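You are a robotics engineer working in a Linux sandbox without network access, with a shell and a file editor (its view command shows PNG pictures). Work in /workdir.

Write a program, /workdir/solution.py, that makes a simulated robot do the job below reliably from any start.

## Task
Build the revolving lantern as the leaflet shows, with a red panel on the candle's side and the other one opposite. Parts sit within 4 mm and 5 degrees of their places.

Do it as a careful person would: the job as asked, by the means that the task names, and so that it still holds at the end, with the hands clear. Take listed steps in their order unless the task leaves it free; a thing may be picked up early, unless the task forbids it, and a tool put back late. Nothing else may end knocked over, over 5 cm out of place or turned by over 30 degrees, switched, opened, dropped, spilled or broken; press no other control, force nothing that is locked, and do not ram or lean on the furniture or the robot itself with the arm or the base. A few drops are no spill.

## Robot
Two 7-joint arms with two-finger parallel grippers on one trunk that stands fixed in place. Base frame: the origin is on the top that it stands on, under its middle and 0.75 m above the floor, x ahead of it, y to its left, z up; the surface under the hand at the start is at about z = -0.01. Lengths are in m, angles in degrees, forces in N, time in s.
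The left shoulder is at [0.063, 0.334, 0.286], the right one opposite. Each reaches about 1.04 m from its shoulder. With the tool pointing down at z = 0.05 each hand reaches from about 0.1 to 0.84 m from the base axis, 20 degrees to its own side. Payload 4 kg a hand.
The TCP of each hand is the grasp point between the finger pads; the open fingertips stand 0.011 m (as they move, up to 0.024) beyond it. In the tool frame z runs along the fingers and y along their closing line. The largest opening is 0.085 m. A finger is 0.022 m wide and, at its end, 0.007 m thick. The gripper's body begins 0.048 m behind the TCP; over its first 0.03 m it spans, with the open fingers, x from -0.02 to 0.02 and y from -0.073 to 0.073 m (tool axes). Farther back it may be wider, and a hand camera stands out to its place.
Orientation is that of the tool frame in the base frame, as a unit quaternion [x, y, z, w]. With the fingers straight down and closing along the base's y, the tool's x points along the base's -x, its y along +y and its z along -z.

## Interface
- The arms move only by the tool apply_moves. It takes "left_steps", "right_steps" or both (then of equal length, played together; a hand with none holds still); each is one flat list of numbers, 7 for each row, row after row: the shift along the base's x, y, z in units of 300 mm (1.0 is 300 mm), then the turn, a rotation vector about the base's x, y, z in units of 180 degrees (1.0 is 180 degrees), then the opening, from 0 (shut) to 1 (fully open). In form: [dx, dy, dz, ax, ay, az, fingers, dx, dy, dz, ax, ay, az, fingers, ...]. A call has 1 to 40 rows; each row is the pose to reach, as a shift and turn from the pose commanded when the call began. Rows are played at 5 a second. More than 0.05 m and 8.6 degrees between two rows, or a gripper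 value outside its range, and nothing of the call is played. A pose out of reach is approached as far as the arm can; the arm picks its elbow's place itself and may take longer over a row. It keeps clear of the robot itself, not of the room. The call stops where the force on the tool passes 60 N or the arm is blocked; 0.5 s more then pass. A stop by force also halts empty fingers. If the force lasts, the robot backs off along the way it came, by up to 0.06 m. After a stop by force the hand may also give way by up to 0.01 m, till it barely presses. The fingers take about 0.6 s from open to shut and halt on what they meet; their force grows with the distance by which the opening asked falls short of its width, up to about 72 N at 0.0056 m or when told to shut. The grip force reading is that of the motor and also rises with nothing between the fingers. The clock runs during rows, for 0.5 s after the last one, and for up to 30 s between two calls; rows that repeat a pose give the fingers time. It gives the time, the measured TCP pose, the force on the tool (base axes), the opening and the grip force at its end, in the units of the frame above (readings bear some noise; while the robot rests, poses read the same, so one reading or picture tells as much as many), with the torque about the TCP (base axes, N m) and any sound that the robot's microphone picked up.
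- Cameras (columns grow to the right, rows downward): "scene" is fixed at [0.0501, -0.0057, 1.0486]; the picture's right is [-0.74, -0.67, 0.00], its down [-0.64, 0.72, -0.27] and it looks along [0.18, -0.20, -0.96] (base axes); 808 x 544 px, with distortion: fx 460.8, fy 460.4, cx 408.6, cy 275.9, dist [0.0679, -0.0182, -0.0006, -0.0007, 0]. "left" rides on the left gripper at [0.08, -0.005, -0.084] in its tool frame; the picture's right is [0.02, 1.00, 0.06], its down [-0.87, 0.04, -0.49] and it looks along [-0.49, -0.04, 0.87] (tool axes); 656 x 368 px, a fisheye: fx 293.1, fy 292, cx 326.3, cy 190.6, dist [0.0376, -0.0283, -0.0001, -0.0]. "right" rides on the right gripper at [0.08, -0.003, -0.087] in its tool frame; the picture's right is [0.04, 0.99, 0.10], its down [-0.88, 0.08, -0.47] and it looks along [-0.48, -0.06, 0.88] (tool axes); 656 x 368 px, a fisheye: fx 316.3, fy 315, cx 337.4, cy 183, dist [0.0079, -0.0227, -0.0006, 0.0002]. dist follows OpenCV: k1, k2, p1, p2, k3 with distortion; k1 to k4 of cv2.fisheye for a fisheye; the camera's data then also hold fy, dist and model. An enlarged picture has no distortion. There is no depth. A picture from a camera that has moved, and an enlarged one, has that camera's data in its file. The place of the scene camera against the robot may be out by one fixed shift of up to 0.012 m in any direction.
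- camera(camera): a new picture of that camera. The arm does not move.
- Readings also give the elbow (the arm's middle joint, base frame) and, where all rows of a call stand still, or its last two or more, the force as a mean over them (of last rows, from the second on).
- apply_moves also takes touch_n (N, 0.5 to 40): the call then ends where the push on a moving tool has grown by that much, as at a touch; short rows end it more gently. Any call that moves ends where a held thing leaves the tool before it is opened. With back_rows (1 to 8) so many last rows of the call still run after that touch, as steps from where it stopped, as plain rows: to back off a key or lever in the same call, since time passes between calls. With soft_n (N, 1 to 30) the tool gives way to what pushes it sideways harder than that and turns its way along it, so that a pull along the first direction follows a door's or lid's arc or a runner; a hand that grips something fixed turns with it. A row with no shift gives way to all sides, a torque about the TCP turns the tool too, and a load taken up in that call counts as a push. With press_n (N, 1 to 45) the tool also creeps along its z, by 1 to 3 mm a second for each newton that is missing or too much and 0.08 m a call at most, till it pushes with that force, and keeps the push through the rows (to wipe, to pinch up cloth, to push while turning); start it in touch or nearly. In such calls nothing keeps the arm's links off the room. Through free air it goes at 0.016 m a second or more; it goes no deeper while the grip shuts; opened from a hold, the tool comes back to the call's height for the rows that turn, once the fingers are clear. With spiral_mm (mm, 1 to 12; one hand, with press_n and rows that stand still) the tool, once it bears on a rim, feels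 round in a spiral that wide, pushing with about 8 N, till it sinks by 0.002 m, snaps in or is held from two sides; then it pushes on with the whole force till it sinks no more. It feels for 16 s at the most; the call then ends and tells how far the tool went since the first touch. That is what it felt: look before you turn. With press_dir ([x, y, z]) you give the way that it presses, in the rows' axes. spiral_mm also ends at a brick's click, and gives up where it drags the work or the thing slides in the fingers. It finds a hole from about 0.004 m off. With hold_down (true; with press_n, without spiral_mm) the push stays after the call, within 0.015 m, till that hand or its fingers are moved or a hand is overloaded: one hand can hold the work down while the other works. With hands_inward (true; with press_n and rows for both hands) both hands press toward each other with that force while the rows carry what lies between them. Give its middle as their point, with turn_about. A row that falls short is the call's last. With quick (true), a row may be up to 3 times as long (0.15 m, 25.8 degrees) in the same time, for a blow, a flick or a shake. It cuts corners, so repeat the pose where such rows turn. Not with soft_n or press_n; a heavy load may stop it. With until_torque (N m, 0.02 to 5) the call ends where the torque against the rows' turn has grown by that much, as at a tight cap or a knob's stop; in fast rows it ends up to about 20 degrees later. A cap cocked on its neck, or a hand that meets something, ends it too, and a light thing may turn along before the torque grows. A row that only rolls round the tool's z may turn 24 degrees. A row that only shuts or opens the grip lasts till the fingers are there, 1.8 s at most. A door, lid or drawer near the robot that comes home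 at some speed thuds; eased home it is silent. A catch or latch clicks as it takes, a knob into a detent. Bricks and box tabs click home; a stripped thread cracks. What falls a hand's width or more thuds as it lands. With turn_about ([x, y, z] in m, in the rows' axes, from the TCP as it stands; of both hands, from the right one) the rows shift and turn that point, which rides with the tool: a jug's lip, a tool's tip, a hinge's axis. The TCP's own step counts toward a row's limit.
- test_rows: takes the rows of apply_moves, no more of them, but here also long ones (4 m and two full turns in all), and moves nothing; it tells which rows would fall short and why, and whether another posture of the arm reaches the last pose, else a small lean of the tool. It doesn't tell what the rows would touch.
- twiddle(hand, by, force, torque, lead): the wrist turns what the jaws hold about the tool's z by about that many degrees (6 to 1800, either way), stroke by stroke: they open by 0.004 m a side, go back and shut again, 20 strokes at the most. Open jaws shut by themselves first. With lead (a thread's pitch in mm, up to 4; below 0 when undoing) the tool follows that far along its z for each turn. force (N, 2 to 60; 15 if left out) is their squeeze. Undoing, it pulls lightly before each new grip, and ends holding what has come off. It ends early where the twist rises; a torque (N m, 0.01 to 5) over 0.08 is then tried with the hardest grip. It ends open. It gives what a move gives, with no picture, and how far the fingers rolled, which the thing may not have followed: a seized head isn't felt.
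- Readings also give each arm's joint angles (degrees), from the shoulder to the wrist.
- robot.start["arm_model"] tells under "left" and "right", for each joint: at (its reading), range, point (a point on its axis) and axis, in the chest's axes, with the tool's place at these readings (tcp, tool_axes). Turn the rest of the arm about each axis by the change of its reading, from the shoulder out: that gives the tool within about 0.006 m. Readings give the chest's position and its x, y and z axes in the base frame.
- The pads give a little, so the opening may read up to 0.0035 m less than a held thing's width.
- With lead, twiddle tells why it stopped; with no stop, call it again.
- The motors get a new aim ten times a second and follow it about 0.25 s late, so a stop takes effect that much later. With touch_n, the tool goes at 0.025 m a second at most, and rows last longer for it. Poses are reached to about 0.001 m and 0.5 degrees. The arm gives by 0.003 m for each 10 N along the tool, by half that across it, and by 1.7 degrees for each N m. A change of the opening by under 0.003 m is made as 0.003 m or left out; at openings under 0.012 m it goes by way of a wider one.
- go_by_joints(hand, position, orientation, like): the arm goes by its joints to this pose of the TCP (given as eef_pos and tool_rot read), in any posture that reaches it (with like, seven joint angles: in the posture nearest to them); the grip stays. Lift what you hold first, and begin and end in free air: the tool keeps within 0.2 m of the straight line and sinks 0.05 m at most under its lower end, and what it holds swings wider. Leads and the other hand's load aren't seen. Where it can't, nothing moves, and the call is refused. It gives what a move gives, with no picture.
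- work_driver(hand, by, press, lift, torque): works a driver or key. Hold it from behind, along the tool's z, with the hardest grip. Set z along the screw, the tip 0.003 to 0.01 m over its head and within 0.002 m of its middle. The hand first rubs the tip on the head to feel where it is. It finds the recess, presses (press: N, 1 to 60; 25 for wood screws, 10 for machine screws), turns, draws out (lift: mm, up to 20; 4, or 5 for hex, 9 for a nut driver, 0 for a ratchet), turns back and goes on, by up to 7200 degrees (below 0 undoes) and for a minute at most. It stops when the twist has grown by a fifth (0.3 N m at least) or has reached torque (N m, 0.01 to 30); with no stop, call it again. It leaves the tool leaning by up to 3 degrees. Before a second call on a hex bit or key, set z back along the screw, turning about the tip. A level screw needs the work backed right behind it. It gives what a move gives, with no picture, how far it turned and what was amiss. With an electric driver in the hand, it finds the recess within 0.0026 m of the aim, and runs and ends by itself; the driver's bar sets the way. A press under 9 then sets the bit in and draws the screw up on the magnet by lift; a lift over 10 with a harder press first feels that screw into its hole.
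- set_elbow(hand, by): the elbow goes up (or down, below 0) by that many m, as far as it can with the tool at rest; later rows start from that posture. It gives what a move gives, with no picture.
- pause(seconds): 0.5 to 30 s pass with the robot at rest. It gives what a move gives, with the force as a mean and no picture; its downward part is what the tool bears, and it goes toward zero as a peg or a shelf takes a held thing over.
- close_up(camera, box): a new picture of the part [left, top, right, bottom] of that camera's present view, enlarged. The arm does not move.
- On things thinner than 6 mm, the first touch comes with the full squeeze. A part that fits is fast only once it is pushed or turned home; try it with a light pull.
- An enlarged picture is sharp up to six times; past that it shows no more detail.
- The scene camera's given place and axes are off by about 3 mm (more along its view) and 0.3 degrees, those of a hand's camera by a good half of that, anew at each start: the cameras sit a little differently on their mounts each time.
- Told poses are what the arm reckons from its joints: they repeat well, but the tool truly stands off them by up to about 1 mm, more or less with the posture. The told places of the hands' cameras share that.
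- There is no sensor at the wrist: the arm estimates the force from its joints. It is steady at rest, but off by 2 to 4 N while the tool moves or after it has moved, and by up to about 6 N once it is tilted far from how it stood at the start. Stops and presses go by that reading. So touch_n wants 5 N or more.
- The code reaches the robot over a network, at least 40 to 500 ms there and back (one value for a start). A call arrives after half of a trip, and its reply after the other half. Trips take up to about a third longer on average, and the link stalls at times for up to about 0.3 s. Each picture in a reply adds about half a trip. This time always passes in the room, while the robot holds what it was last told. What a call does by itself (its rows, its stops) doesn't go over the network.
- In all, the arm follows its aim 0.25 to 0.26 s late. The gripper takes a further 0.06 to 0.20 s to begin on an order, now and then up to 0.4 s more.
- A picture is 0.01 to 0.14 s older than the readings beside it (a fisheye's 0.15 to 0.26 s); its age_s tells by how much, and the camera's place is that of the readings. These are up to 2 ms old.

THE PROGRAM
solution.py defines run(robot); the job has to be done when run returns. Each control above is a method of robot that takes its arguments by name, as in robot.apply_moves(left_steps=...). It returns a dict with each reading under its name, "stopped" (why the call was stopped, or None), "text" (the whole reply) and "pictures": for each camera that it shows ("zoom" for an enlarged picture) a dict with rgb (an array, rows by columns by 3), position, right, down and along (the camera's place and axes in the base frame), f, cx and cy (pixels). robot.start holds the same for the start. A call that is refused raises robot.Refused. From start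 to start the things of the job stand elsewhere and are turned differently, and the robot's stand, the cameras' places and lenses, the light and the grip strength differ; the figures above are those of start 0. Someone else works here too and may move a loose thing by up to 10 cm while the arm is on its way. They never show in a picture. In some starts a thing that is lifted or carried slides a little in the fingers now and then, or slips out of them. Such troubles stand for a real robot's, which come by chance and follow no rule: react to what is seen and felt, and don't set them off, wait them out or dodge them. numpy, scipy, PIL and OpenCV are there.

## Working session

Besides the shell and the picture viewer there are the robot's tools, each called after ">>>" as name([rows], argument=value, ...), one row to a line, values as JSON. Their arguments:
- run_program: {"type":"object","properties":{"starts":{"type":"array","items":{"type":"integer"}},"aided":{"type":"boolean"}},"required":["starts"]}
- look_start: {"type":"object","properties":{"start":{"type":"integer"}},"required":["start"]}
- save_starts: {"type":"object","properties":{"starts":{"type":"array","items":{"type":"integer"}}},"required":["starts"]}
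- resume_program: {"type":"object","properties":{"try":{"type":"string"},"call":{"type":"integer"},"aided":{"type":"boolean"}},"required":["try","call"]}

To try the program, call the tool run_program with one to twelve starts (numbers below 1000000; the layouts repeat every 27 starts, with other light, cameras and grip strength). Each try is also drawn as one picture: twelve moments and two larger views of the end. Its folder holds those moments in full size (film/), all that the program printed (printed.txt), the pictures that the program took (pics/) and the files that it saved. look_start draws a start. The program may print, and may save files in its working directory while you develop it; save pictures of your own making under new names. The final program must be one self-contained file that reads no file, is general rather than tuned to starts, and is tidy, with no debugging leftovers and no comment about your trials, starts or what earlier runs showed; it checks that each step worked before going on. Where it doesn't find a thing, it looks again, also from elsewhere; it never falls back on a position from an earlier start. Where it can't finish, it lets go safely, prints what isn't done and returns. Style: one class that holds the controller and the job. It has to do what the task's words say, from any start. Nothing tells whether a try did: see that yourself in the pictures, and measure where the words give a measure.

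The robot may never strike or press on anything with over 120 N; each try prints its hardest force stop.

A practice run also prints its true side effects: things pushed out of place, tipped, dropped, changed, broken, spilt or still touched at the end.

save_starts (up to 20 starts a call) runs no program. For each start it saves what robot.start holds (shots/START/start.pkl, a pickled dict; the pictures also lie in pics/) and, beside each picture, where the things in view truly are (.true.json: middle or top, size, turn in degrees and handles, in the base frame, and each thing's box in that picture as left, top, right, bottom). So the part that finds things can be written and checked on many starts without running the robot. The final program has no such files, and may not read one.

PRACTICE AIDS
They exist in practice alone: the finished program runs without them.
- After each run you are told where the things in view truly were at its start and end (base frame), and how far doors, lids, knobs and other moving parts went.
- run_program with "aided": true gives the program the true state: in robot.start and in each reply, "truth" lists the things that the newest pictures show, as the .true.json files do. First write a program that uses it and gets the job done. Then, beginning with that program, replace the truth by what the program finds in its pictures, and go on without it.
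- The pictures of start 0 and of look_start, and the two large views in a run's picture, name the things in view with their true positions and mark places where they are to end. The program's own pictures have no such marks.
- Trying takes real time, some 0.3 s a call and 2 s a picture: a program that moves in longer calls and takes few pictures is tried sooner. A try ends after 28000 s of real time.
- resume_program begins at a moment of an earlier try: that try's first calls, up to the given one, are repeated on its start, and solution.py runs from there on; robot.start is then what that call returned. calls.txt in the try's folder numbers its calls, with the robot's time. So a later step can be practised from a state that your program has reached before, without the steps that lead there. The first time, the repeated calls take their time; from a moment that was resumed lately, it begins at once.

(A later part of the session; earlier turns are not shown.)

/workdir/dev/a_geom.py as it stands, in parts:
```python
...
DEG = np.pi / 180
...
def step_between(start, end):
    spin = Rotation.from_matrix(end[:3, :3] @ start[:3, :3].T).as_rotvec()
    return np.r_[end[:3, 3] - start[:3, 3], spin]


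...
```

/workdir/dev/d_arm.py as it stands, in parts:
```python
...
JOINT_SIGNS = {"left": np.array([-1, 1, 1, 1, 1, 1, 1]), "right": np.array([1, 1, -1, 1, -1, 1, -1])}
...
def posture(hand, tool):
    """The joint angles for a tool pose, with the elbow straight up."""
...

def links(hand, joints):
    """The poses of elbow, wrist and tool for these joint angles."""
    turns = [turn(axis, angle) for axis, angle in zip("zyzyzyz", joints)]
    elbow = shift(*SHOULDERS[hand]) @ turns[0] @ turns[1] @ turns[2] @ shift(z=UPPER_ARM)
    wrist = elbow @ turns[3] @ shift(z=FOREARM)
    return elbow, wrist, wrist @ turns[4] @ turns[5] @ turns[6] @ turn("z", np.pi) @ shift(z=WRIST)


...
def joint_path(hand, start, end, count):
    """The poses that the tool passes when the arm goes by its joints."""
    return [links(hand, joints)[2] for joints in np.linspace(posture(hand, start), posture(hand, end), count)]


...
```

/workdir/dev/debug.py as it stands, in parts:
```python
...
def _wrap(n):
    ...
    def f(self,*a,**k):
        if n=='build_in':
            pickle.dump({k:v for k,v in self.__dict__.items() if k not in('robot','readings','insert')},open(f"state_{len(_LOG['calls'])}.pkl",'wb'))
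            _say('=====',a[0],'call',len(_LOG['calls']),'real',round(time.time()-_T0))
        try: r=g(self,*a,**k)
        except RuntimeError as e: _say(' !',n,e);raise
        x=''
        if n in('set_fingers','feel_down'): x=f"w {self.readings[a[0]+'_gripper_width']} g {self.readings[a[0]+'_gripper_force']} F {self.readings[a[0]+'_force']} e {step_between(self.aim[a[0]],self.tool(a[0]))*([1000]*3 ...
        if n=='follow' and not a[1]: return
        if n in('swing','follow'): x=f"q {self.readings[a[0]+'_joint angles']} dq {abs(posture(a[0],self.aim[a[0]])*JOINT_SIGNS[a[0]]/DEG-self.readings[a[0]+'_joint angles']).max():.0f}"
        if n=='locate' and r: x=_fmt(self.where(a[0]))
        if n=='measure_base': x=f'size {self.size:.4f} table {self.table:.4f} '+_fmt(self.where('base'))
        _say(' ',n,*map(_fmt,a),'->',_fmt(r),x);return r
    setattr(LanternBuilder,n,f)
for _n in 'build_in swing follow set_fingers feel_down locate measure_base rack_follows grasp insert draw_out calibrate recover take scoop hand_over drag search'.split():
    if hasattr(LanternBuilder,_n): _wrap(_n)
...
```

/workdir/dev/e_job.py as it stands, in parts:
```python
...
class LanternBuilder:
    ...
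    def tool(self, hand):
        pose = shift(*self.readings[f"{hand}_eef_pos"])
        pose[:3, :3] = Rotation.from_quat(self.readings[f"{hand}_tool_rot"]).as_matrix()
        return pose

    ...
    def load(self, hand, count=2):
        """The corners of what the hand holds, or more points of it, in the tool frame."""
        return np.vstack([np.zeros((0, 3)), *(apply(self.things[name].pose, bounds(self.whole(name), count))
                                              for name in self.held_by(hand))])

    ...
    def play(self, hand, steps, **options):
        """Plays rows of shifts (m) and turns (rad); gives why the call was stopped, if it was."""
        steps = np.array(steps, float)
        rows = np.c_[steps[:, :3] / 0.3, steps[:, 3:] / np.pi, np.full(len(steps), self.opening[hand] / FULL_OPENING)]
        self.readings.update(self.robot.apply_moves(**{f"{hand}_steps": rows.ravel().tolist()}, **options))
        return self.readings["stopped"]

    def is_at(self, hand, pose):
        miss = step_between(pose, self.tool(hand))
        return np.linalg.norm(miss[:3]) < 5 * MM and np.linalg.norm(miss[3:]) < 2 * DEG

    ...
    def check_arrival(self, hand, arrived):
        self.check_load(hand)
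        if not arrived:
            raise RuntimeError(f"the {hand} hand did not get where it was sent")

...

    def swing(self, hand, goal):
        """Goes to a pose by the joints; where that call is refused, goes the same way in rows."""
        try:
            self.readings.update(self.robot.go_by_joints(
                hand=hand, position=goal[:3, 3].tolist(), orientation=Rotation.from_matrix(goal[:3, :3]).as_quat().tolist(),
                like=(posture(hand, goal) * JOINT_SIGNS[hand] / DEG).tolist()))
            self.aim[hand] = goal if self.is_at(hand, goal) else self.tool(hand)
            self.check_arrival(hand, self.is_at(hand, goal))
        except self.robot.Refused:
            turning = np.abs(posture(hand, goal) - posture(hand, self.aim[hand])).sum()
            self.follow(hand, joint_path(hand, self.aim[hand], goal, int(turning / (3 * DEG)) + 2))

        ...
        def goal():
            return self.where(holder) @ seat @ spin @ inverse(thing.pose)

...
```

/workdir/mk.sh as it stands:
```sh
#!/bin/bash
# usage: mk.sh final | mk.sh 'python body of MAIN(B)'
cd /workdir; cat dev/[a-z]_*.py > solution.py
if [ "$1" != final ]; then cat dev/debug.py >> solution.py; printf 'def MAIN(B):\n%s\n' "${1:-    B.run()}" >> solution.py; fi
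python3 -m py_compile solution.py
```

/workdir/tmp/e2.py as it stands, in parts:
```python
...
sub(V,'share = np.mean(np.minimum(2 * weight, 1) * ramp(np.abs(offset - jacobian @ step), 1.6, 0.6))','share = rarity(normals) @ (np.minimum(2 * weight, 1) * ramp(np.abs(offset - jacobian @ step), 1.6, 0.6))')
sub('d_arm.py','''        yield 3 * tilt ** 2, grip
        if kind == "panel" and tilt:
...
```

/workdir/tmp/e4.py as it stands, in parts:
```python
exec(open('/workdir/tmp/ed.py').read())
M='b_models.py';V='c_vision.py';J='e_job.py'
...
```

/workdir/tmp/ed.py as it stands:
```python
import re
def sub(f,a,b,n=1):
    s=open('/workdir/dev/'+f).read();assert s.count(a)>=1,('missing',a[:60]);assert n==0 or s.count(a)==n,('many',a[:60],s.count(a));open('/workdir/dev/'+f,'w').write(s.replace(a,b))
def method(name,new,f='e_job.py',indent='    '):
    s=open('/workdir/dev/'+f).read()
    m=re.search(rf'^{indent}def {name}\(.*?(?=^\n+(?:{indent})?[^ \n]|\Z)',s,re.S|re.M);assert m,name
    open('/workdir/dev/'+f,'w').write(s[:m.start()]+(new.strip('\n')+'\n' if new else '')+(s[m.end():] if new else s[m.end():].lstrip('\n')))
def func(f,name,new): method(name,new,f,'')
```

```bash
cd /workdir && cat > tmp/e1.py <<'EOF'
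exec(open('/workdir/tmp/ed.py').read())
method('follow','''
    def go_by_joints(self, hand, goal):
        self.readings.update(self.robot.go_by_joints(
            hand=hand, position=goal[:3, 3].tolist(), orientation=Rotation.from_matrix(goal[:3, :3]).as_quat().tolist(),
            like=joint_readings(hand, goal).tolist()))
        self.aim[hand] = goal if self.is_at(hand, goal) else self.tool(hand)
        self.check_arrival(hand, self.is_at(hand, goal))

    def follow(self, hand, path):
        """Goes through close poses, with the load. Rows let the elbow wander, so it is brought back up on the way."""
        for first in range(1, len(path), 7):
            leg = path[first:first + 7]
            stopped = self.play(hand, [step_between(self.aim[hand], pose) for pose in leg])
            arrived = not stopped and self.is_at(hand, leg[-1])
            self.aim[hand] = leg[-1] if arrived else self.tool(hand)
            self.check_arrival(hand, arrived)
            if np.abs(joint_readings(hand, leg[-1]) - self.readings[f"{hand}_joint angles"]).max() > 15:
                with suppress(self.robot.Refused):
                    self.go_by_joints(hand, leg[-1])
''')
method('swing','''
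    def swing(self, hand, goal):
        """Goes to a pose by the joints; where that call is refused, goes the same way in rows."""
        try:
            self.go_by_joints(hand, goal)
        except self.robot.Refused:
            turning = np.abs(posture(hand, goal) - posture(hand, self.aim[hand])).sum()
            self.follow(hand, joint_path(hand, self.aim[hand], goal, int(turning / (3 * DEG)) + 2))
''')
sub('d_arm.py','''def links(hand, joints):''','''def joint_readings(hand, tool):
    """The posture for a tool pose as the robot tells it."""
    return posture(hand, tool) * JOINT_SIGNS[hand] / DEG


def links(hand, joints):''')
sub('debug.py',"'build_in swing follow","'build_in go_by_joints follow");sub('debug.py',"in('swing','follow')","in('go_by_joints','follow')")
EOF
python3 tmp/e1.py; for d in runs/0*; do [ -f $d/log.txt ] && awk -v d=$d '/INJECT/{inj=$1} /=====/{cur=$3" "$4" "$5} /left the tool/{ if (inj=="" || $1-inj>12) print d, cur, $1, substr($0,index($0,"stopped in"),30)}' $d/log.txt | grep -v TEXT | sort -u -k1,1 -k2,3 ; done; echo; grep -c " grasp " runs/01[4-9]*/log.txt runs/02*/log.txt | awk -F: '{s+=$2} END{print s}'; cat dev/dry.py | head -50
```

```text
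runs/015_start9 red panel 2 470.5 stopped in row 3 (right hand):
runs/016_start2 spindle call 77 192.7 stopped in row 4 (right hand):
runs/017_start11 spindle call 63 181.1 stopped in row 5 (right hand):
runs/017_start13 post 2 call 427.3  427.3   STOP go_by_joints sto
runs/023_start54 crown call 304 671.1 stopped in row 20 (right hand)
runs/023_start54 yellow panel 1 356.2 stopped in row 4 (right hand):
runs/023_start58 crown call 288 596.0 stopped in row 5 (right hand):

452
# kinematic dry run of the whole job with a perfect fake robot:  dry.py first count [jitter]
exec(open('/workdir/dev/plantest.py').read().split("if __name__")[0])
class Fake:
    class Refused(Exception): pass
    def __init__(s,B): s.B=B;s.P={h:B.tool(h) for h in HANDS};s.w={h:.085 for h in HANDS};s.next=None
    def out(s,stopped=None):
        r=dict(stopped=stopped)
        for h in HANDS: r.update({h+'_eef_pos':s.P[h][:3,3],h+'_tool_rot':Rotation.from_matrix(s.P[h][:3,:3]).as_quat(),h+'_gripper_width':s.w[h],h+'_gripper_force':40,h+'_joint angles':posture(h,s.P[h])*JOINT_SIGNS[h]/DEG})
        return r
    def apply_moves(s,**k):
        for h in HANDS:
            if h+'_steps' in k:
                R=np.array(k[h+'_steps']).reshape(-1,7);assert len(R)<=40
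                Ps=[s.P[h]]+[nudged(s.P[h],r[:6]*([.3]*3+[np.pi]*3)) for r in R]
                for a,b in zip(Ps,Ps[1:]):
                    d=step_between(a,b);assert np.linalg.norm(d[:3])<=.05 and np.linalg.norm(d[3:])<=8.6*DEG,d
                if k.get('press_dir')==[0,0,1]: Ps[-1]=shift(z=.04)@Ps[-1]
                s.P[h]=Ps[-1];o=R[-1,6]*.085
                if o>0: s.w[h]=o;s.__dict__['shut'+h]=False
                elif not s.__dict__.get('shut'+h): s.w[h]=max(0,s.w[h]-.016) if s.w[h]<.05 and s.B.grasping else 0;s.__dict__['shut'+h]=True
        return s.out()
    def go_by_joints(s,hand,position,orientation,like):
        s.P[hand]=shift(*position);s.P[hand][:3,:3]=Rotation.from_quat(orientation).as_matrix();return s.out()
class Dry(LanternBuilder):
    grasping=False
    def snap(s,hand,points): return dict(hand=hand,tool=s.aim[hand])
    def refit(s,*a): return True
    def fit_held(s,*a): pass
    def check_seated(s,v,name,*a): return s.where(name)
    def rack_follows(s,hand,seat): return s.held_by(hand)==['post 4']
    def grasp(s,hand,name,grip,*a,**k):
        s.grasping=True;super().grasp(hand,name,grip,*a,**k);s.grasping=False
        if abs(s.aim[hand][2,0])>.5: s.notes.append(f"{name[:2]}:{hand[0]}{np.degrees(np.arcsin(s.aim[hand][2,0])):.0f}")
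    def feel_down(s,hand,goal,stride=.004):
        if s.opening[hand]==0 and not s.held_by(hand): s.move(hand,shift(z=.008)@goal);return .008
        return super().feel_down(hand,goal,stride)
    def feel_in(s,hand,goal,g): s.go(hand,goal);return 0
    def follow(s,hand,path):
        if path: s.chk(hand,path,'L')
        super().follow(hand,path)
    def swing(s,hand,goal):
        s.chk(hand,joint_path(hand,s.aim[hand],goal,14),'J');super().swing(hand,goal)
    def chk(s,hand,path,t):
        o=arm_balls(OTHER[hand],s.aim[OTHER[hand]],.08);ld=s.load(hand,6);r=[]
        for T in path[1:-1]:
            b=np.vstack([arm_balls(hand,T,s.width(hand)),np.c_[apply(T,ld),0*ld[:,0]]]);r.append((clearance(b,s.bodies(hand)),clearance(b,[STAND]),gap(b,o),clearance(b,[BACK])+.03))
        if t=='J' and len(ld): s.notes.append('(J)')
        if r and np.min(r)<.012: s.notes.append(f'{t}{np.rint(np.min(r,0)*1000).astype(int)}')
def dry(k,jit):
    B=from_truth(k%14);B.__class__=Dry;B.robot=Fake(B);B.notes=[];B.sorted_racks={'post rack','panel rack'};rng=np.random.default_rng(k)
```

```bash
cd /workdir && sed -i 's/def feel_in(s,hand,goal,g): s.go(hand,goal);return 0/def feel_in(s,hand,goal,*g): s.go(hand,goal);return True/' dev/dry.py && export OMP_NUM_THREADS=1 OPENBLAS_NUM_THREADS=1 && python3 dev/dry.py 0 2 | cut -c1-300 && ./mk.sh
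```

```text
0 ca:l36 re:r-36 28
1 J[ 47  11  45 267] 28
```

>>> run_program(starts=[55,57,60,61,63,67,83,85], aided=true)

```text
start 55: the program ran to its end; ended at 838 s after 469 calls; force stops 0; side effects: none; picture: runs/025_start55/film.png
truly, at the start (base frame, m): lantern base middle [0.205, -0.021, 0.012], turned 97.0 degrees; lantern post middle [0.229, 0.381, 0.072], turned 98.0 degrees; lantern post middle [0.241, 0.183, 0.072], turned -176.0 degrees; lantern post middle [0.235, 0.282, 0.072], turned 96.0 degrees; lantern post middle [0.238, 0.233, 0.072], turned -88.0 degrees; spindle middle [0.232, 0.332, 0.045], turned -8.0 degrees; short candle middle [0.155, 0.249, 0.009], turned -16.0 degrees; fish drum middle [0.355, 0.216, 0.02], turned 6.0 degrees; red panel middle [0.399, -0.187, 0.051], turned -86.0 degrees; yellow panel middle [0.317, -0.193, 0.051], turned 94.0 degrees; yellow panel middle [0.28, -0.196, 0.051], turned -86.0 degrees; red panel middle [0.359, -0.19, 0.051], turned 94.0 degrees; lantern crown middle [0.369, -0.399, 0.013], turned 112.0 degrees; leaflet middle [0.574, 0.152, 0.123], turned -86.0 degrees; panel rack middle [0.338, -0.192, 0.005], turned -86.0 degrees; stack of craft paper middle [0.631, -0.473, -0.001], turned -107.0 degrees
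truly, at the end (base frame, m): lantern base middle [0.204, -0.021, 0.012], turned 97.0 degrees; lantern post middle [0.156, -0.083, 0.072], turned 97.0 degrees; lantern post middle [0.252, 0.041, 0.072], turned -173.0 degrees; lantern post middle [0.266, -0.07, 0.072], turned 7.0 degrees; lantern post middle [0.142, 0.027, 0.072], turned -173.0 degrees; spindle middle [0.204, -0.021, 0.045], turned -107.0 degrees; short candle middle [0.225, -0.018, 0.037], turned -99.0 degrees; fish drum middle [0.204, -0.021, 0.08], turned -45.0 degrees; red panel middle [0.149, -0.028, 0.075], turned -84.0 degrees; yellow panel middle [0.196, 0.033, 0.075], turned -173.0 degrees; yellow panel middle [0.21, -0.076, 0.075], turned 7.0 degrees; red panel middle [0.258, -0.015, 0.075], turned 97.0 degrees; lantern crown middle [0.203, -0.022, 0.15], turned -173.0 degrees; stack of craft paper middle [0.481, 0.512, -0.001], turned -113.0 degrees
the drum is not where it was; trying again
The lantern is built.
real 1258 cpu 118

start 57: the program ran to its end; ended at 995 s after 490 calls; force stops 0; side effects: none; picture: runs/025_start57/film.png
truly, at the start (base frame, m): lantern base middle [0.331, -0.161, 0.015], turned -119.0 degrees; lantern post middle [0.18, 0.129, 0.073], turned 86.0 degrees; lantern post middle [0.179, 0.082, 0.073], turned 89.0 degrees; lantern post middle [0.178, 0.034, 0.073], turned 87.0 degrees; lantern post middle [0.176, -0.062, 0.073], turned -91.0 degrees; spindle middle [0.177, -0.014, 0.047], turned 173.0 degrees; short candle middle [0.416, 0.171, 0.012], turned 99.0 degrees; fish drum middle [0.345, 0.352, 0.023], turned 169.0 degrees; red panel middle [0.207, -0.375, 0.052], turned 102.0 degrees; yellow panel middle [0.169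, -0.383, 0.052], turned 102.0 degrees; yellow panel middle [0.244, -0.367, 0.052], turned 102.0 degrees; red panel middle [0.284, -0.359, 0.052], turned 102.0 degrees; lantern crown middle [0.264, -0.565, 0.016], turned -120.0 degrees; leaflet middle [0.592, -0.094, 0.136], turned -74.0 degrees; mosquito coil box middle [0.706, 0.174, 0.064], turned -91.0 degrees; stack of craft paper middle [0.637, -0.58, 0.003], turned -72.0 degrees
truly, at the end (base frame, m): lantern base middle [0.332, -0.161, 0.015], turned -119.0 degrees; lantern post middle [0.26, -0.181, 0.073], turned 151.0 degrees; lantern post middle [0.353, -0.234, 0.073], turned 60.0 degrees; lantern post middle [0.312, -0.088, 0.073], turned 61.0 degrees; lantern post middle [0.406, -0.14, 0.073], turned -119.0 degrees; spindle middle [0.332, -0.161, 0.046], turned 39.0 degrees; short candle middle [0.315, -0.151, 0.039], turned 53.0 degrees; fish drum middle [0.332, -0.161, 0.08], turned -176.0 degrees; red panel middle [0.286, -0.135, 0.075], turned -119.0 degrees; yellow panel middle [0.36, -0.114, 0.075], turned -29.0 degrees; yellow panel middle [0.307, -0.207, 0.075], turned 151.0 degrees; red panel middle [0.38, -0.186, 0.075], turned 61.0 degrees; lantern crown middle [0.333, -0.16, 0.148], turned -29.0 degrees; panel rack middle [0.226, -0.371, 0.008], turned -79.0 degrees
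the crown slipped out of the right hand; trying again
The lantern is built.
real 1436 cpu 125

start 60: the program ran to its end; ended at 949 s after 486 calls; force stops 0; side effects: none; picture: runs/025_start60/film.png
truly, at the start (base frame, m): lantern base middle [0.333, -0.122, 0.018], turned 104.0 degrees; lantern post middle [0.174, 0.231, 0.081], turned -75.0 degrees; lantern post middle [0.191, 0.181, 0.081], turned -67.0 degrees; lantern post middle [0.243, 0.031, 0.081], turned -161.0 degrees; lantern post middle [0.226, 0.081, 0.081], turned 21.0 degrees; spindle middle [0.209, 0.131, 0.052], turned 112.0 degrees; short candle middle [0.414, 0.029, 0.014], turned -44.0 degrees; fish drum middle [0.132, -0.172, 0.026], turned 45.0 degrees; red panel middle [0.191, -0.322, 0.059], turned -92.0 degrees; yellow panel middle [0.149, -0.321, 0.059], turned -92.0 degrees; yellow panel middle [0.273, -0.325, 0.059], turned 88.0 degrees; red panel middle [0.233, -0.324, 0.059], turned 88.0 degrees; lantern crown middle [0.378, -0.538, 0.019], turned -17.0 degrees; leaflet middle [0.578, -0.193, 0.139], turned -82.0 degrees; panel rack middle [0.211, -0.323, 0.01], turned -92.0 degrees; stack of craft paper middle [0.682, -0.519, 0.004], turned -66.0 degrees
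truly, at the end (base frame, m): lantern base middle [0.333, -0.122, 0.018], turned 104.0 degrees; lantern post middle [0.29, -0.194, 0.081], turned -76.0 degrees; lantern post middle [0.262, -0.079, 0.081], turned -76.0 degrees; lantern post middle [0.377, -0.051, 0.081], turned -166.0 degrees; lantern post middle [0.405, -0.166, 0.081], turned 14.0 degrees; spindle middle [0.334, -0.122, 0.052], turned 19.0 degrees; short candle middle [0.355, -0.117, 0.044], turned -61.0 degrees; fish drum middle [0.334, -0.123, 0.089], turned 58.0 degrees; red panel middle [0.392, -0.108, 0.084], turned -76.0 degrees; yellow panel middle [0.32, -0.065, 0.084], turned 14.0 degrees; yellow panel middle [0.348, -0.179, 0.084], turned -166.0 degrees; red panel middle [0.276, -0.137, 0.084], turned 104.0 degrees; lantern crown middle [0.333, -0.122, 0.164], turned 104.0 degrees
the post 3 slipped out of the right hand; trying again
The lantern is built.
real 1423 cpu 120

start 61: the program ran to its end; ended at 1021 s after 470 calls; force stops 0; side effects: none; picture: runs/025_start61/film.png
truly, at the start (base frame, m): lantern base middle [0.279, -0.274, 0.016], turned -88.0 degrees; lantern post middle [0.204, 0.06, 0.072], turned 63.0 degrees; lantern post middle [0.183, 0.018, 0.072], turned 63.0 degrees; lantern post middle [0.161, -0.023, 0.072], turned -114.0 degrees; lantern post middle [0.119, -0.107, 0.072], turned 153.0 degrees; spindle middle [0.14, -0.065, 0.047], turned 127.0 degrees; short candle middle [0.429, -0.099, 0.013], turned -44.0 degrees; fish drum middle [0.326, -0.058, 0.023], turned -101.0 degrees; red panel middle [0.182, -0.437, 0.052], turned -101.0 degrees; yellow panel middle [0.29, -0.458, 0.052], turned 79.0 degrees; yellow panel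 middle [0.256, -0.452, 0.052], turned -101.0 degrees; red panel middle [0.219, -0.445, 0.052], turned 79.0 degrees; lantern crown middle [0.302, -0.663, 0.017], turned 168.0 degrees; leaflet middle [0.604, -0.274, 0.122], turned -80.0 degrees; panel rack middle [0.236, -0.448, 0.009], turned -101.0 degrees; mosquito coil box middle [0.677, 0.138, 0.056], turned -95.0 degrees
truly, at the end (base frame, m): lantern base middle [0.281, -0.272, 0.016], turned -89.0 degrees; lantern post middle [0.23, -0.326, 0.072], turned 1.0 degrees; lantern post middle [0.227, -0.221, 0.072], turned 2.0 degrees; lantern post middle [0.335, -0.323, 0.072], turned -179.0 degrees; lantern post middle [0.332, -0.218, 0.072], turned 92.0 degrees; spindle middle [0.281, -0.272, 0.046], turned 66.0 degrees; short candle middle [0.261, -0.273, 0.039], turned -147.0 degrees; fish drum middle [0.281, -0.272, 0.079], turned 125.0 degrees; red panel middle [0.229, -0.272, 0.075], turned 91.0 degrees; yellow panel middle [0.28, -0.219, 0.075], turned -178.0 degrees; yellow panel middle [0.283, -0.324, 0.075], turned 2.0 degrees; red panel middle [0.334, -0.27, 0.075], turned 91.0 degrees; lantern crown middle [0.282, -0.271, 0.146], turned 1.0 degrees; panel rack middle [0.237, -0.448, 0.009], turned -101.0 degrees; burner dome middle [0.236, 0.858, 0.028], turned -86.0 degrees
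The lantern is built.
real 1563 cpu 96

start 63: the program ran to its end; ended at 870 s after 444 calls; force stops 0; side effects: none; picture: runs/025_start63/film.png
truly, at the start (base frame, m): lantern base middle [0.192, 0.094, 0.014], turned -113.0 degrees; lantern post middle [0.247, 0.454, 0.078], turned 84.0 degrees; lantern post middle [0.241, 0.401, 0.078], turned -100.0 degrees; lantern post middle [0.235, 0.349, 0.078], turned -94.0 degrees; lantern post middle [0.229, 0.296, 0.078], turned -4.0 degrees; spindle middle [0.223, 0.244, 0.049], turned -11.0 degrees; short candle middle [0.385, 0.24, 0.011], turned 70.0 degrees; fish drum middle [0.357, 0.296, 0.022], turned 79.0 degrees; red panel middle [0.227, -0.11, 0.055], turned 81.0 degrees; yellow panel middle [0.269, -0.117, 0.055], turned 81.0 degrees; yellow panel middle [0.35, -0.13, 0.055], turned -99.0 degrees; red panel middle [0.31, -0.123, 0.055], turned -99.0 degrees; lantern crown middle [0.305, -0.42, 0.015], turned -27.0 degrees; leaflet middle [0.548, 0.13, 0.126], turned -95.0 degrees; panel rack middle [0.288, -0.12, 0.006], turned -99.0 degrees; stack of craft paper middle [0.556, -0.4, 0.0], turned -140.0 degrees
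truly, at the end (base frame, m): lantern base middle [0.191, 0.094, 0.014], turned -113.0 degrees; lantern post middle [0.223, 0.016, 0.078], turned -22.0 degrees; lantern post middle [0.114, 0.062, 0.078], turned 157.0 degrees; lantern post middle [0.269, 0.126, 0.078], turned -113.0 degrees; lantern post middle [0.16, 0.171, 0.078], turned -23.0 degrees; spindle middle [0.191, 0.094, 0.049], turned 40.0 degrees; short candle middle [0.171, 0.102, 0.04], turned -38.0 degrees; fish drum middle [0.191, 0.094, 0.086], turned 41.0 degrees; red panel middle [0.137, 0.116, 0.08], turned 67.0 degrees; yellow panel middle [0.168, 0.04, 0.08], turned 157.0 degrees; yellow panel middle [0.213, 0.149, 0.08], turned -23.0 degrees; red panel middle [0.246, 0.071, 0.08], turned -113.0 degrees; lantern crown middle [0.191, 0.094, 0.161], turned -23.0 degrees; post rack middle [0.234, 0.349, 0.009], turned -96.0 degrees; stack of craft paper middle [0.528, 0.524, 0.0], turned -68.0 degrees
the crown is not where it was; trying again
The lantern is built.
real 1231 cpu 124

start 67: the program ran to its end; ended at 945 s after 463 calls; force stops 0; side effects: none; picture: runs/025_start67/film.png
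truly, at the start (base frame, m): lantern base middle [0.198, -0.021, 0.015], turned 89.0 degrees; lantern post middle [0.162, 0.296, 0.073], turned -92.0 degrees; lantern post middle [0.157, 0.151, 0.073], turned 88.0 degrees; lantern post middle [0.164, 0.344, 0.073], turned -95.0 degrees; lantern post middle [0.159, 0.199, 0.073], turned 174.0 degrees; spindle middle [0.161, 0.247, 0.046], turned 70.0 degrees; short candle middle [0.284, 0.236, 0.012], turned 62.0 degrees; fish drum middle [0.344, 0.157, 0.022], turned 118.0 degrees; red panel middle [0.208, -0.191, 0.052], turned -87.0 degrees; yellow panel middle [0.17, -0.193, 0.052], turned -87.0 degrees; yellow panel middle [0.285, -0.187, 0.052], turned 93.0 degrees; red panel middle [0.247, -0.189, 0.052], turned -87.0 degrees; lantern crown middle [0.233, -0.438, 0.016], turned -92.0 degrees; leaflet middle [0.549, 0.008, 0.133], turned -99.0 degrees; stack of craft paper middle [0.5, -0.468, 0.003], turned -114.0 degrees; mosquito coil box middle [0.717, 0.3, 0.063], turned -90.0 degrees
truly, at the end (base frame, m): lantern base middle [0.197, -0.02, 0.015], turned 89.0 degrees; lantern post middle [0.251, -0.075, 0.073], turned 89.0 degrees; lantern post middle [0.252, 0.033, 0.073], turned 89.0 degrees; lantern post middle [0.143, -0.074, 0.073], turned -91.0 degrees; lantern post middle [0.144, 0.035, 0.073], turned 179.0 degrees; spindle middle [0.197, -0.02, 0.046], turned -23.0 degrees; short candle middle [0.218, -0.02, 0.039], turned 90.0 degrees; fish drum middle [0.198, -0.02, 0.08], turned 73.0 degrees; red panel middle [0.252, -0.02, 0.075], turned -91.0 degrees; yellow panel middle [0.198, 0.035, 0.075], turned -1.0 degrees; yellow panel middle [0.197, -0.074, 0.075], turned 179.0 degrees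; red panel middle [0.143, -0.019, 0.075], turned -91.0 degrees; lantern crown middle [0.198, -0.019, 0.149], turned -91.0 degrees; stack of craft paper middle [0.5, -0.468, 0.003], turned -114.0 degrees
The lantern is built.
real 1447 cpu 97

start 83: the program ran to its end; ended at 1006 s after 472 calls; force stops 0; side effects: none; picture: runs/025_start83/film.png
truly, at the start (base frame, m): lantern base middle [0.341, -0.104, 0.015], turned 178.0 degrees; lantern post middle [0.1, 0.214, 0.077], turned 95.0 degrees; lantern post middle [0.115, 0.007, 0.078], turned -86.0 degrees; lantern post middle [0.108, 0.11, 0.077], turned 94.0 degrees; lantern post middle [0.112, 0.059, 0.077], turned 94.0 degrees; spindle middle [0.104, 0.162, 0.049], turned 174.0 degrees; short candle middle [0.375, 0.248, 0.011], turned -102.0 degrees; fish drum middle [0.091, -0.156, 0.023], turned -130.0 degrees; red panel middle [0.371, -0.315, 0.055], turned -84.0 degrees; yellow panel middle [0.33, -0.319, 0.055], turned -84.0 degrees; yellow panel middle [0.289, -0.323, 0.055], turned -84.0 degrees; red panel middle [0.415, -0.31, 0.055], turned -84.0 degrees; lantern crown middle [0.306, -0.502, 0.016], turned -105.0 degrees; leaflet middle [0.599, -0.098, 0.122], turned -101.0 degrees; panel rack middle [0.352, -0.317, 0.007], turned -84.0 degrees; post rack middle [0.108, 0.11, 0.009], turned -86.0 degrees
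truly, at the end (base frame, m): lantern base middle [0.341, -0.104, 0.015], turned 178.0 degrees; lantern post middle [0.281, -0.16, 0.077], turned -92.0 degrees; lantern post middle [0.402, -0.048, 0.077], turned -92.0 degrees; lantern post middle [0.285, -0.044, 0.077], turned 88.0 degrees; lantern post middle [0.397, -0.164, 0.077], turned -2.0 degrees; spindle middle [0.341, -0.104, 0.049], turned 153.0 degrees; short candle middle [0.342, -0.082, 0.04], turned -90.0 degrees; fish drum middle [0.341, -0.104, 0.085], turned -88.0 degrees; red panel middle [0.344, -0.046, 0.08], turned -3.0 degrees; yellow panel middle [0.284, -0.102, 0.08], turned -92.0 degrees; yellow panel middle [0.399, -0.106, 0.08], turned -93.0 degrees; red panel middle [0.339, -0.161, 0.08], turned 178.0 degrees; lantern crown middle [0.341, -0.104, 0.159], turned -2.0 degrees
The lantern is built.
real 1597 cpu 94

start 85: the program ran to its end; ended at 978 s after 472 calls; force stops 0; side effects: none; picture: runs/025_start85/film.png
truly, at the start (base frame, m): lantern base middle [0.319, -0.163, 0.011], turned -105.0 degrees; lantern post middle [0.226, 0.184, 0.074], turned -6.0 degrees; lantern post middle [0.219, 0.132, 0.074], turned 82.0 degrees; lantern post middle [0.197, -0.025, 0.074], turned 82.0 degrees; lantern post middle [0.211, 0.079, 0.074], turned 86.0 degrees; spindle middle [0.204, 0.027, 0.045], turned 96.0 degrees; short candle middle [0.275, 0.339, 0.007], turned 38.0 degrees; fish drum middle [0.345, 0.254, 0.019], turned 35.0 degrees; red panel middle [0.283, -0.351, 0.052], turned 69.0 degrees; yellow panel middle [0.322, -0.366, 0.052], turned 69.0 degrees; yellow panel middle [0.362, -0.382, 0.052], turned 69.0 degrees; red panel middle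 [0.403, -0.398, 0.052], turned 69.0 degrees; lantern crown middle [0.371, -0.619, 0.012], turned -81.0 degrees; post rack middle [0.211, 0.079, 0.005], turned -98.0 degrees; leaflet middle [0.601, -0.178, 0.122], turned -101.0 degrees; panel rack middle [0.343, -0.374, 0.003], turned -111.0 degrees
truly, at the end (base frame, m): lantern base middle [0.32, -0.164, 0.011], turned -105.0 degrees; lantern post middle [0.248, -0.205, 0.074], turned 74.0 degrees; lantern post middle [0.362, -0.236, 0.074], turned 75.0 degrees; lantern post middle [0.393, -0.122, 0.074], turned 75.0 degrees; lantern post middle [0.279, -0.091, 0.074], turned 75.0 degrees; spindle middle [0.32, -0.164, 0.045], turned 7.0 degrees; short candle middle [0.299, -0.158, 0.037], turned -171.0 degrees; fish drum middle [0.32, -0.164, 0.082], turned 64.0 degrees; red panel middle [0.263, -0.149, 0.077], turned 74.0 degrees; yellow panel middle [0.337, -0.107, 0.077], turned 165.0 degrees; yellow panel middle [0.305, -0.222, 0.077], turned 165.0 degrees; red panel middle [0.378, -0.18, 0.077], turned 75.0 degrees; lantern crown middle [0.321, -0.165, 0.157], turned 75.0 degrees; panel rack middle [0.345, -0.375, 0.003], turned -112.0 degrees
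The lantern is built.
real 1551 cpu 96
```

```bash
cd /workdir && cp -r dev dev_bak025 && python3 dev/sum.py '025*' | cut -c1-620; grep -h " follow " runs/025*/log.txt | awk '{print $NF}' | sort -n | awk '{a[NR]=$1} END{print NR,a[int(NR/2)],a[NR]}'; ls runs/025_start57 | grep -v '^v\|^state'
```

```text
025_start55 837.5 s0.9914 z-0.0084 | ca@31 r0.7 | sp@63 r0.2 | dr@97 low(efit#122 0.57) low(efit#123 0.01) !the drum is not where it was S#0(0.79 0 0 [-1 -0 0]) S#1(0.94 0 0 [-1 0 0]) l0.3 | po1@162 l0.6 | po2@196 low(held#165 0.59) l0.8 | po3@229 l0.8 | po4@262 drawn r0.5 | repa2@319 r-0.1 | repa1@349 r0.5 | yepa1@378 r0.4 | yepa2@407 r2.5 | cr@437 r0.5
025_start57 994.7 s0.9596 z-0.0048 | ca@32 mov(efit#94 -3. 1.2 0.1 r0.0) l8.9 l1.0 | sp@65 r0.3 | dr@100 low(efit#122 0.59) l-0.7 | po1@132 r0.8 | po2@165 r0.3 | po3@199 r0.4 | po4@230 drawn mov(held#198 0.2 0. -3.5 r0.1) r4.5 | repa2@291 mov(efit#202 3. 1.7 -0.1 r0.1) mov(held#206 -0.1 -0. 2.9 r0.0) mov(held#209 -0.1 -0. 2.7 r0.0) r0.2 mov(ated#212 -1.9 1.1 -0. r1.1) | yepa1@319 mov(held#217 0.3 -0. -8.9 r0.0) mov(held#220 0.4 -0. -8.8 r0.0) r15.6 | repa1@349 low(held#227 0.54) r1.2 | yepa2@382 r1.1 | cr@419 STOP@861.9 the held thing left the tool; t !slip S#0(1.00 0 0 [ 1 -1 -2]) S#1(0.99 0 0 [ 1 -1 -1]) low(ef
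025_start60 949.1 s1.0571 z-0.0039 | ca@32 l1.7 | sp@60 r0.3 | dr@95 l-1.5 | po1@124 r1.1 | po2@160 r0.9 | po3@192 STOP@376.3 the held thing left the tool; t !slip S#0(0.77 0 0 [-1 1 0]) S#1(0.81 0 0 [-1 0 0]) r1.3 | po4@265 drawn r0.2 | yepa2@332 r-0.1 | repa2@363 l0.3 | repa1@393 l0.2 | yepa1@423 low(held#242 0.48) low(held#245 0.53) l0.9 | cr@452 low(efit#257 0.51) r0.8
025_start61 1021.0 s0.9333 z-0.0021 | ca@32 r0.5 | sp@61 r0.2 | dr@94 r-1.2 | po1@126 r0.5 | po2@161 r0.1 | po3@193 r0.0 | po4@225 drawn r0.6 | yepa2@312 r0.2 | yepa1@342 r-0.1 | repa2@372 r0.0 | repa1@400 low(held#239 0.58) r0.3 | cr@435 low(efit#251 0.54) r0.9
025_start63 870.0 s1.0552 z-0.0065 | ca@32 l0.4 | sp@63 l-0.2 | dr@95 l-1.4 | po1@125 l-0.1 | po2@163 l0.6 | po3@198 l0.1 | po4@230 l0.3 | yepa2@261 mov(held#203 -0.4 -0.1 -5.4 r0.0) mov(held#206 -0.4 -0.1 -5.4 r0.0) r5.6 mov(ated#209 -1.2 -2.7 -0. r1.2) | repa2@292 mov(held#214 -0.1 0. 2.8 r0.1) r0.5 mov(ated#220 -2.5 1. -0.1 r1.3) | yepa1@321 r0.2 | repa1@351 r0.4 | cr@379 low(efit#244 0.11) !the crown is not where it was S#0(1.04 0 0 [-1 -0 1]) S#1(1.02 0 0 [-0 -0 1]) low(efit#254 0.49) r1.5
025_start67 944.7 s0.9640 z-0.0048 | ca@32 l0.6 | sp@61 r0.4 | dr@104 l-1.5 | po1@134 l2.3 | po2@169 l0.3 | po3@208 low(held#176 0.52) r1.4 | po4@240 drawn r1.7 | yepa2@312 mov(held#208 -0.2 -0.1 3.3 r0.1) r0.9 | repa2@342 mov(held#219 -0.1 -0.3 -13.6 r0.0) mov(held#222 -0.1 -0.3 -13.5 r0.0) l12.8 | repa1@372 mov(held#230 -0.1 -0.3 -12.9 r0.0) mov(held#233 -0.1 -0.3 -12.7 r0.0) l12.0 | yepa1@400 mov(held#241 0.2 0.3 -4.4 r0.0) mov(held#244 0.1 -0.1 -4.4 r0.0) l3.6 | cr@429 r1.2
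025_start83 1005.5 s1.0359 z-0.0058 | ca@32 l8.7 l0.1 | sp@64 r-0.3 | dr@99 l-1.4 | po1@128 l0.8 | po2@165 r0.0 | po3@197 r0.2 | po4@230 drawn r-0.6 | repa2@322 r0.4 | repa1@353 r1.9 | yepa1@382 r0.7 | yepa2@412 mov(held#239 -0.1 -0.1 -3.3 r0.0) mov(held#242 0. -0.1 -3.9 r0.0) r-0.2 mov(ated#245 3.6 -0.2 0.1 r2.2) | cr@440 low(efit#253 0.51) r0.5
025_start85 978.4 s1.0522 z-0.0097 | ca@31 l0.4 | sp@68 r-0.1 | dr@103 l-1.2 | po1@133 r0.4 | po2@168 r0.3 | po3@202 r0.5 | po4@234 drawn r0.3 | repa2@318 mov(held#206 -0.2 0.2 3.7 r0.0) mov(held#209 -0.1 0.2 3.6 r0.0) r-0.3 | yepa1@348 r-0.3 | yepa2@377 r-0.1 | repa1@408 r1.3 | cr@437 low(efit#253 0.59) r0.7
110 7 26
calls.txt
film
film.png
log.pkl
log.txt
pics
printed.txt
solution.py
```

View /workdir/runs/025_start57/film.png

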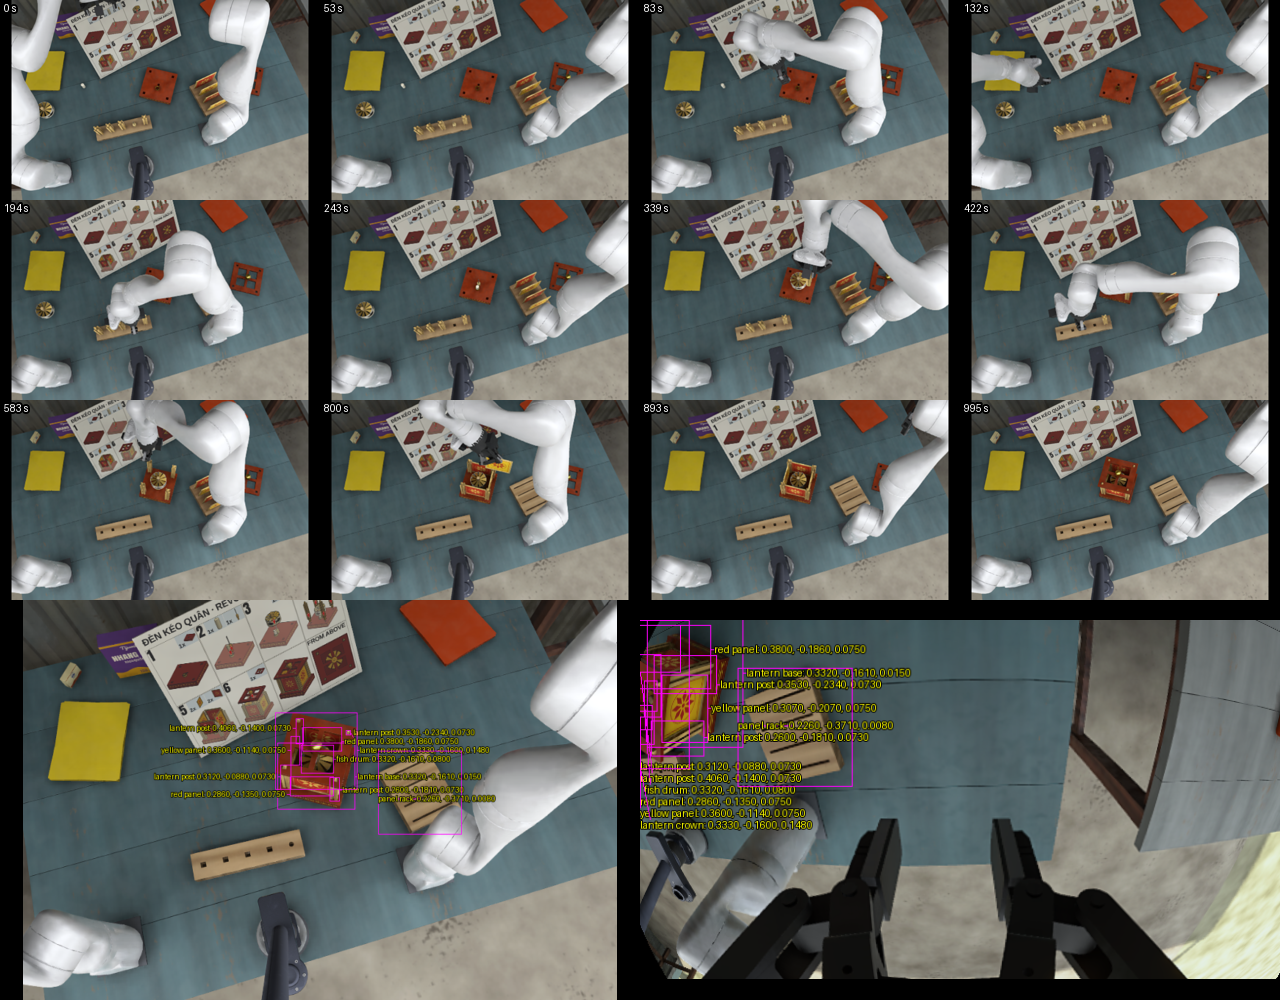

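```bash
cd /workdir && cat tmp/main_drop.py tmp/testdrop.sh tmp/tstray.py && python3 dev/sum.py '023*' | sed 's/ mov([^)]*)//g; s/ low([^)]*)//g' | cut -c1-1100; grep -h INJECT runs/023*/log.txt | cut -c1-80 | grep panel | awk '{print $NF}' | tr '\n' ' '
```

```text
    B.survey();rng=np.random.default_rng(int(B.size*1e7))
    for name,seat in list(B.steps())[7:]:
        _DROP[:]=[name,rng.uniform(0.15,0.45)]
        B.insert=lambda name,*a,home=B.things[name]: LanternBuilder.insert(B,name,home.holder,home.pose) if home.holder else B.put_back(name)
        try: B.build_in(name,seat)
        except RuntimeError as e:
            print(name,e);_DROP.clear();B.clear_hands()
    B.clear_hands()
./mk.sh "$(cat tmp/main_drop.py)"; sed -i 's/tries=8/tries=5/; s/print(f"{trouble}; trying again")/pass/; s/key=lambda spot: np.linalg.norm(spot - last\[:2, 3\])))/key=lambda spot: np.linalg.norm(spot - last[:2, 3])))[:2]/' solution.py
# tstray.py run state stray : plan the recovery offline
exec(open('/workdir/dev/dry.py').read().split("\nif __name__")[0])
L=loadrun(sys.argv[1]);B=dry(0,0);B.__dict__.update(pickle.load(open(f'/workdir/runs/{sys.argv[1]}/state_{sys.argv[2]}.pkl','rb')))
for h in HANDS: B.robot.P[h]=B.aim[h];B.robot.w[h]=B.opening[h]
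B.readings.update(B.robot.out());S=L['strays'][int(sys.argv[3])];name=S['name'];th=B.things;B.things=B.homes;seat=dict(B.steps())[name];B.things=th
B.note(name,None,S['res'][1]);match=lambda v,m,p,*a:(p[0],1,1);B.grasping=True;B.check_load=lambda h:0;print(S['res'][1])
def shut(h,n,p,w=None): B.set_fingers(h,0.);B.readings[h+'_gripper_width']=B.robot.w[h]=w or B.top_width(n);B.note(n,h,inverse(B.aim[h])@p,w)
B.shut_on=shut
try: B.persist(lambda:B.carry(name,seat),tries=3)
except RuntimeError as e: print('FAIL',e)
print(B.notes)
023_start54 679.1 s1.0664 z-0.0116 | yepa2@31 r-2.8 !the yellow panel 2 did not come to bear in its seat !slip r-0.5 | repa2@85 r7.6 | repa1@113 !slip S#0(0.59 77 12 [-1 -3 5]) S#1(0.77 12 12 [-0 -0 -1]) r1.0 | yepa1@180 STOP@356.2 the held thing left the tool; t !slip !slip S#2(0.62 104 104 [ 1 -0 -1]) S#3(0.66 104 104 [ 1 -0 -2]) !the right hand did not get where it was sent SCOOP HAND_ !the left hand did not get where it was sent | cr@304 !the right hand did not get where it was sent STOP@671.1 the held thing left the tool; t !slip !the right hand did not get where it was sent
023_start56 977.2 s1.0350 z-0.0051 | repa2@32 r83.6 !slip r0.4 | repa1@87 r54.4 !slip r0.6 | yepa1@142 r123.1 !slip S#0(0.38 90 2 [80 86 -7]) S#1(0.44 90 2 [128 72 -58]) S#2(0.31 92 2 [118 24 -6]) !the yellow panel 1 is nowhere to be seen S#3(0.35 90 2 [ 96 79 -58]) S#4(0.34 90 2 [ 97 78 -58]) S#5(0.40 90 2 [128 69 -58]) S#6(0.37 90 2 [131 72 -59]) !the yellow panel 1 is nowhere to be seen S#7(0.43 0 2 [80 88 -4]) S#8(0.45 87 2 [131 71 -56]) S#9(0.30 9 2 [112 26 2]) !the yellow panel 1 is nowhere to be seen S#10(0.49 0 2 [79 90 -5]) S#11(0.43 0 2 [140 126 -5]) S#12(0.33 88 2 [119 30 -7]) !the yellow panel 1 is nowhere to be seen | yepa2@319 r-3.9 !the yellow panel 2 did not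 come to bear in its seat !slip S#13(0.55 90 44 [ -3 -12 -39]) S#14(0.80 90 44 [ -4 -12 -41]) !no hand reaches the yellow panel 2 | cr@370 S#15(1.03 0 0 [-0 0 0]) S#16(1.00 0 0 [-0 0 0]) r27.0
023_start58 953.5 s1.0570 z-0.0112 | repa2@31 !slip r11.9 | yepa1@81 r51.3 !slip r0.6 | yepa2@136 r129.0 !slip r-3.9 !the yellow panel 2 did not come to bear in its seat r-3.6 !the yellow panel 2 did not come to bear in its seat r-3.4 !the yellow panel 2 did not come to bear in its seat r-3.3 !the yellow panel 2 did not come to bear in its seat r-3.5 !the yellow panel 2 did not come to bear in its seat r-3.7 !the yellow panel 2 did not come to bear in its seat | repa1@233 !slip r81.2 !slip r0.0 | cr@288 STOP@596.0 the held thing left the tool; t S#0(1.04 0 0 [ 0 -1 -2]) S#1(1.00 0 0 [ 0 -1 -1]) S#2(1.02 0 0 [ 0 0 -1]) S#3(1.03 0 0 [-1 0 -1]) STOP@803.8 the held thing left the tool; t S#4(1.07 0 0 [-1 -1 -1]) S#5(1.00 0 0 [-0 -0 -1]) r27.8
023_start59 887.1 s1.0236 z-0.0103 | repa2@32 !slip S#0(0.92 156 24 [-1 1 -1]) S#1(0.87 24 24 [-1 1 -2]) DRAG !the fingers had no room to take the red panel 2 !the red panel 2 is not where it was l0.2 | repa1@125 l49.7 !slip l-0.2 | yepa1@180 l42.8 !slip l-0.1 | yepa2@235 !slip l0.4 | cr@279 !the crown is not where it was S#2(1.05 0 0 [-1 1 -0]) S#3(1.01 0) S#4(1.03 0 0 [-1 2 -0]) S#5(1.01 0) r27.7
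023_start62 969.6 s1.0722 z-0.0074 | yepa2@31 !slip S#0(0.23 177 24 [164 -81 -19]) S#1(0.30 90 24 [205 -77 -74]) !the yellow panel 2 is nowhere to be seen S#2(0.28 179 24 [157 -80 -20]) S#3(0.23 90 24 [216 -93 -75]) !the yellow panel 2 is nowhere to be seen S#4(0.30 90 24 [176 -4 -74]) S#5(0.33 90 24 [191 -95 -74]) !the yellow panel 2 is nowhere to be seen S#6(0.18 90 24 [162 27 -74]) S#7(0.57 90 24 [190 -73 -75]) S#8(0.43 90 24 [190 -73 -74]) !the yellow panel 2 is nowhere to be seen | yepa1@164 !the fingers did not shut on the yellow panel 1 as they should !the fingers met something on the way to the yellow panel 1 !the fingers did not shut on the yellow panel 1 as they should !the fingers did not shut on the yellow panel 1 as they should !the fingers did not shut on the yellow panel 1 as they should | repa2@240 !slip r-0.3 | repa1@284 !slip r0.7 | cr@330 !the crown is not where it was S#9(1.01 0 0 [ 0 -1 -1]) S#10(1.02 0 0 [-0 -1 -1]) S#11(1.02 0 0 [ 0 -1 -1]) S#12(1.00 0 0 [ 0 -1 -1]) r27.1
023_start66 976.1 s0.9336 z-0.0093 | yepa2@48 r-3.4 !the yellow panel 2 did not come to bear in its seat !slip r-0.5 | repa2@103 r-3.8 !the red panel 2 did not come to bear in its seat !slip r-3.6 !the red panel 2 did not come to bear in its seat r6.2 | repa1@169 l95.1 !slip l12.3 | yepa1@226 !slip S#0(0.63 158 23 [ 1 -0 2]) S#1(0.66 22 23 [-0 0 0]) DRAG !the fingers had no room to take the yellow panel 1 !the yellow panel 1 is not where it was S#2(0.61 90 13 [-14 -8 -41]) S#3(0.50 90 13 [-14 -7 -42]) !no hand reaches the yellow panel 1 | cr@321 S#4(1.03 0 0 [ 0 -1 0]) S#5(1.01 0 0 [ 0 -1 -0]) r29.7
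164.3] 122.9] 303.8] 304.1] 200.5] ] 246.7] 169.2] 266.2] 164.9] 252.4] 196.5] 245.5] 161.2] 156.6] 271.5] ] 309.2] 268.5] 123.7] 129.5] 210.3] 295.5] 
```

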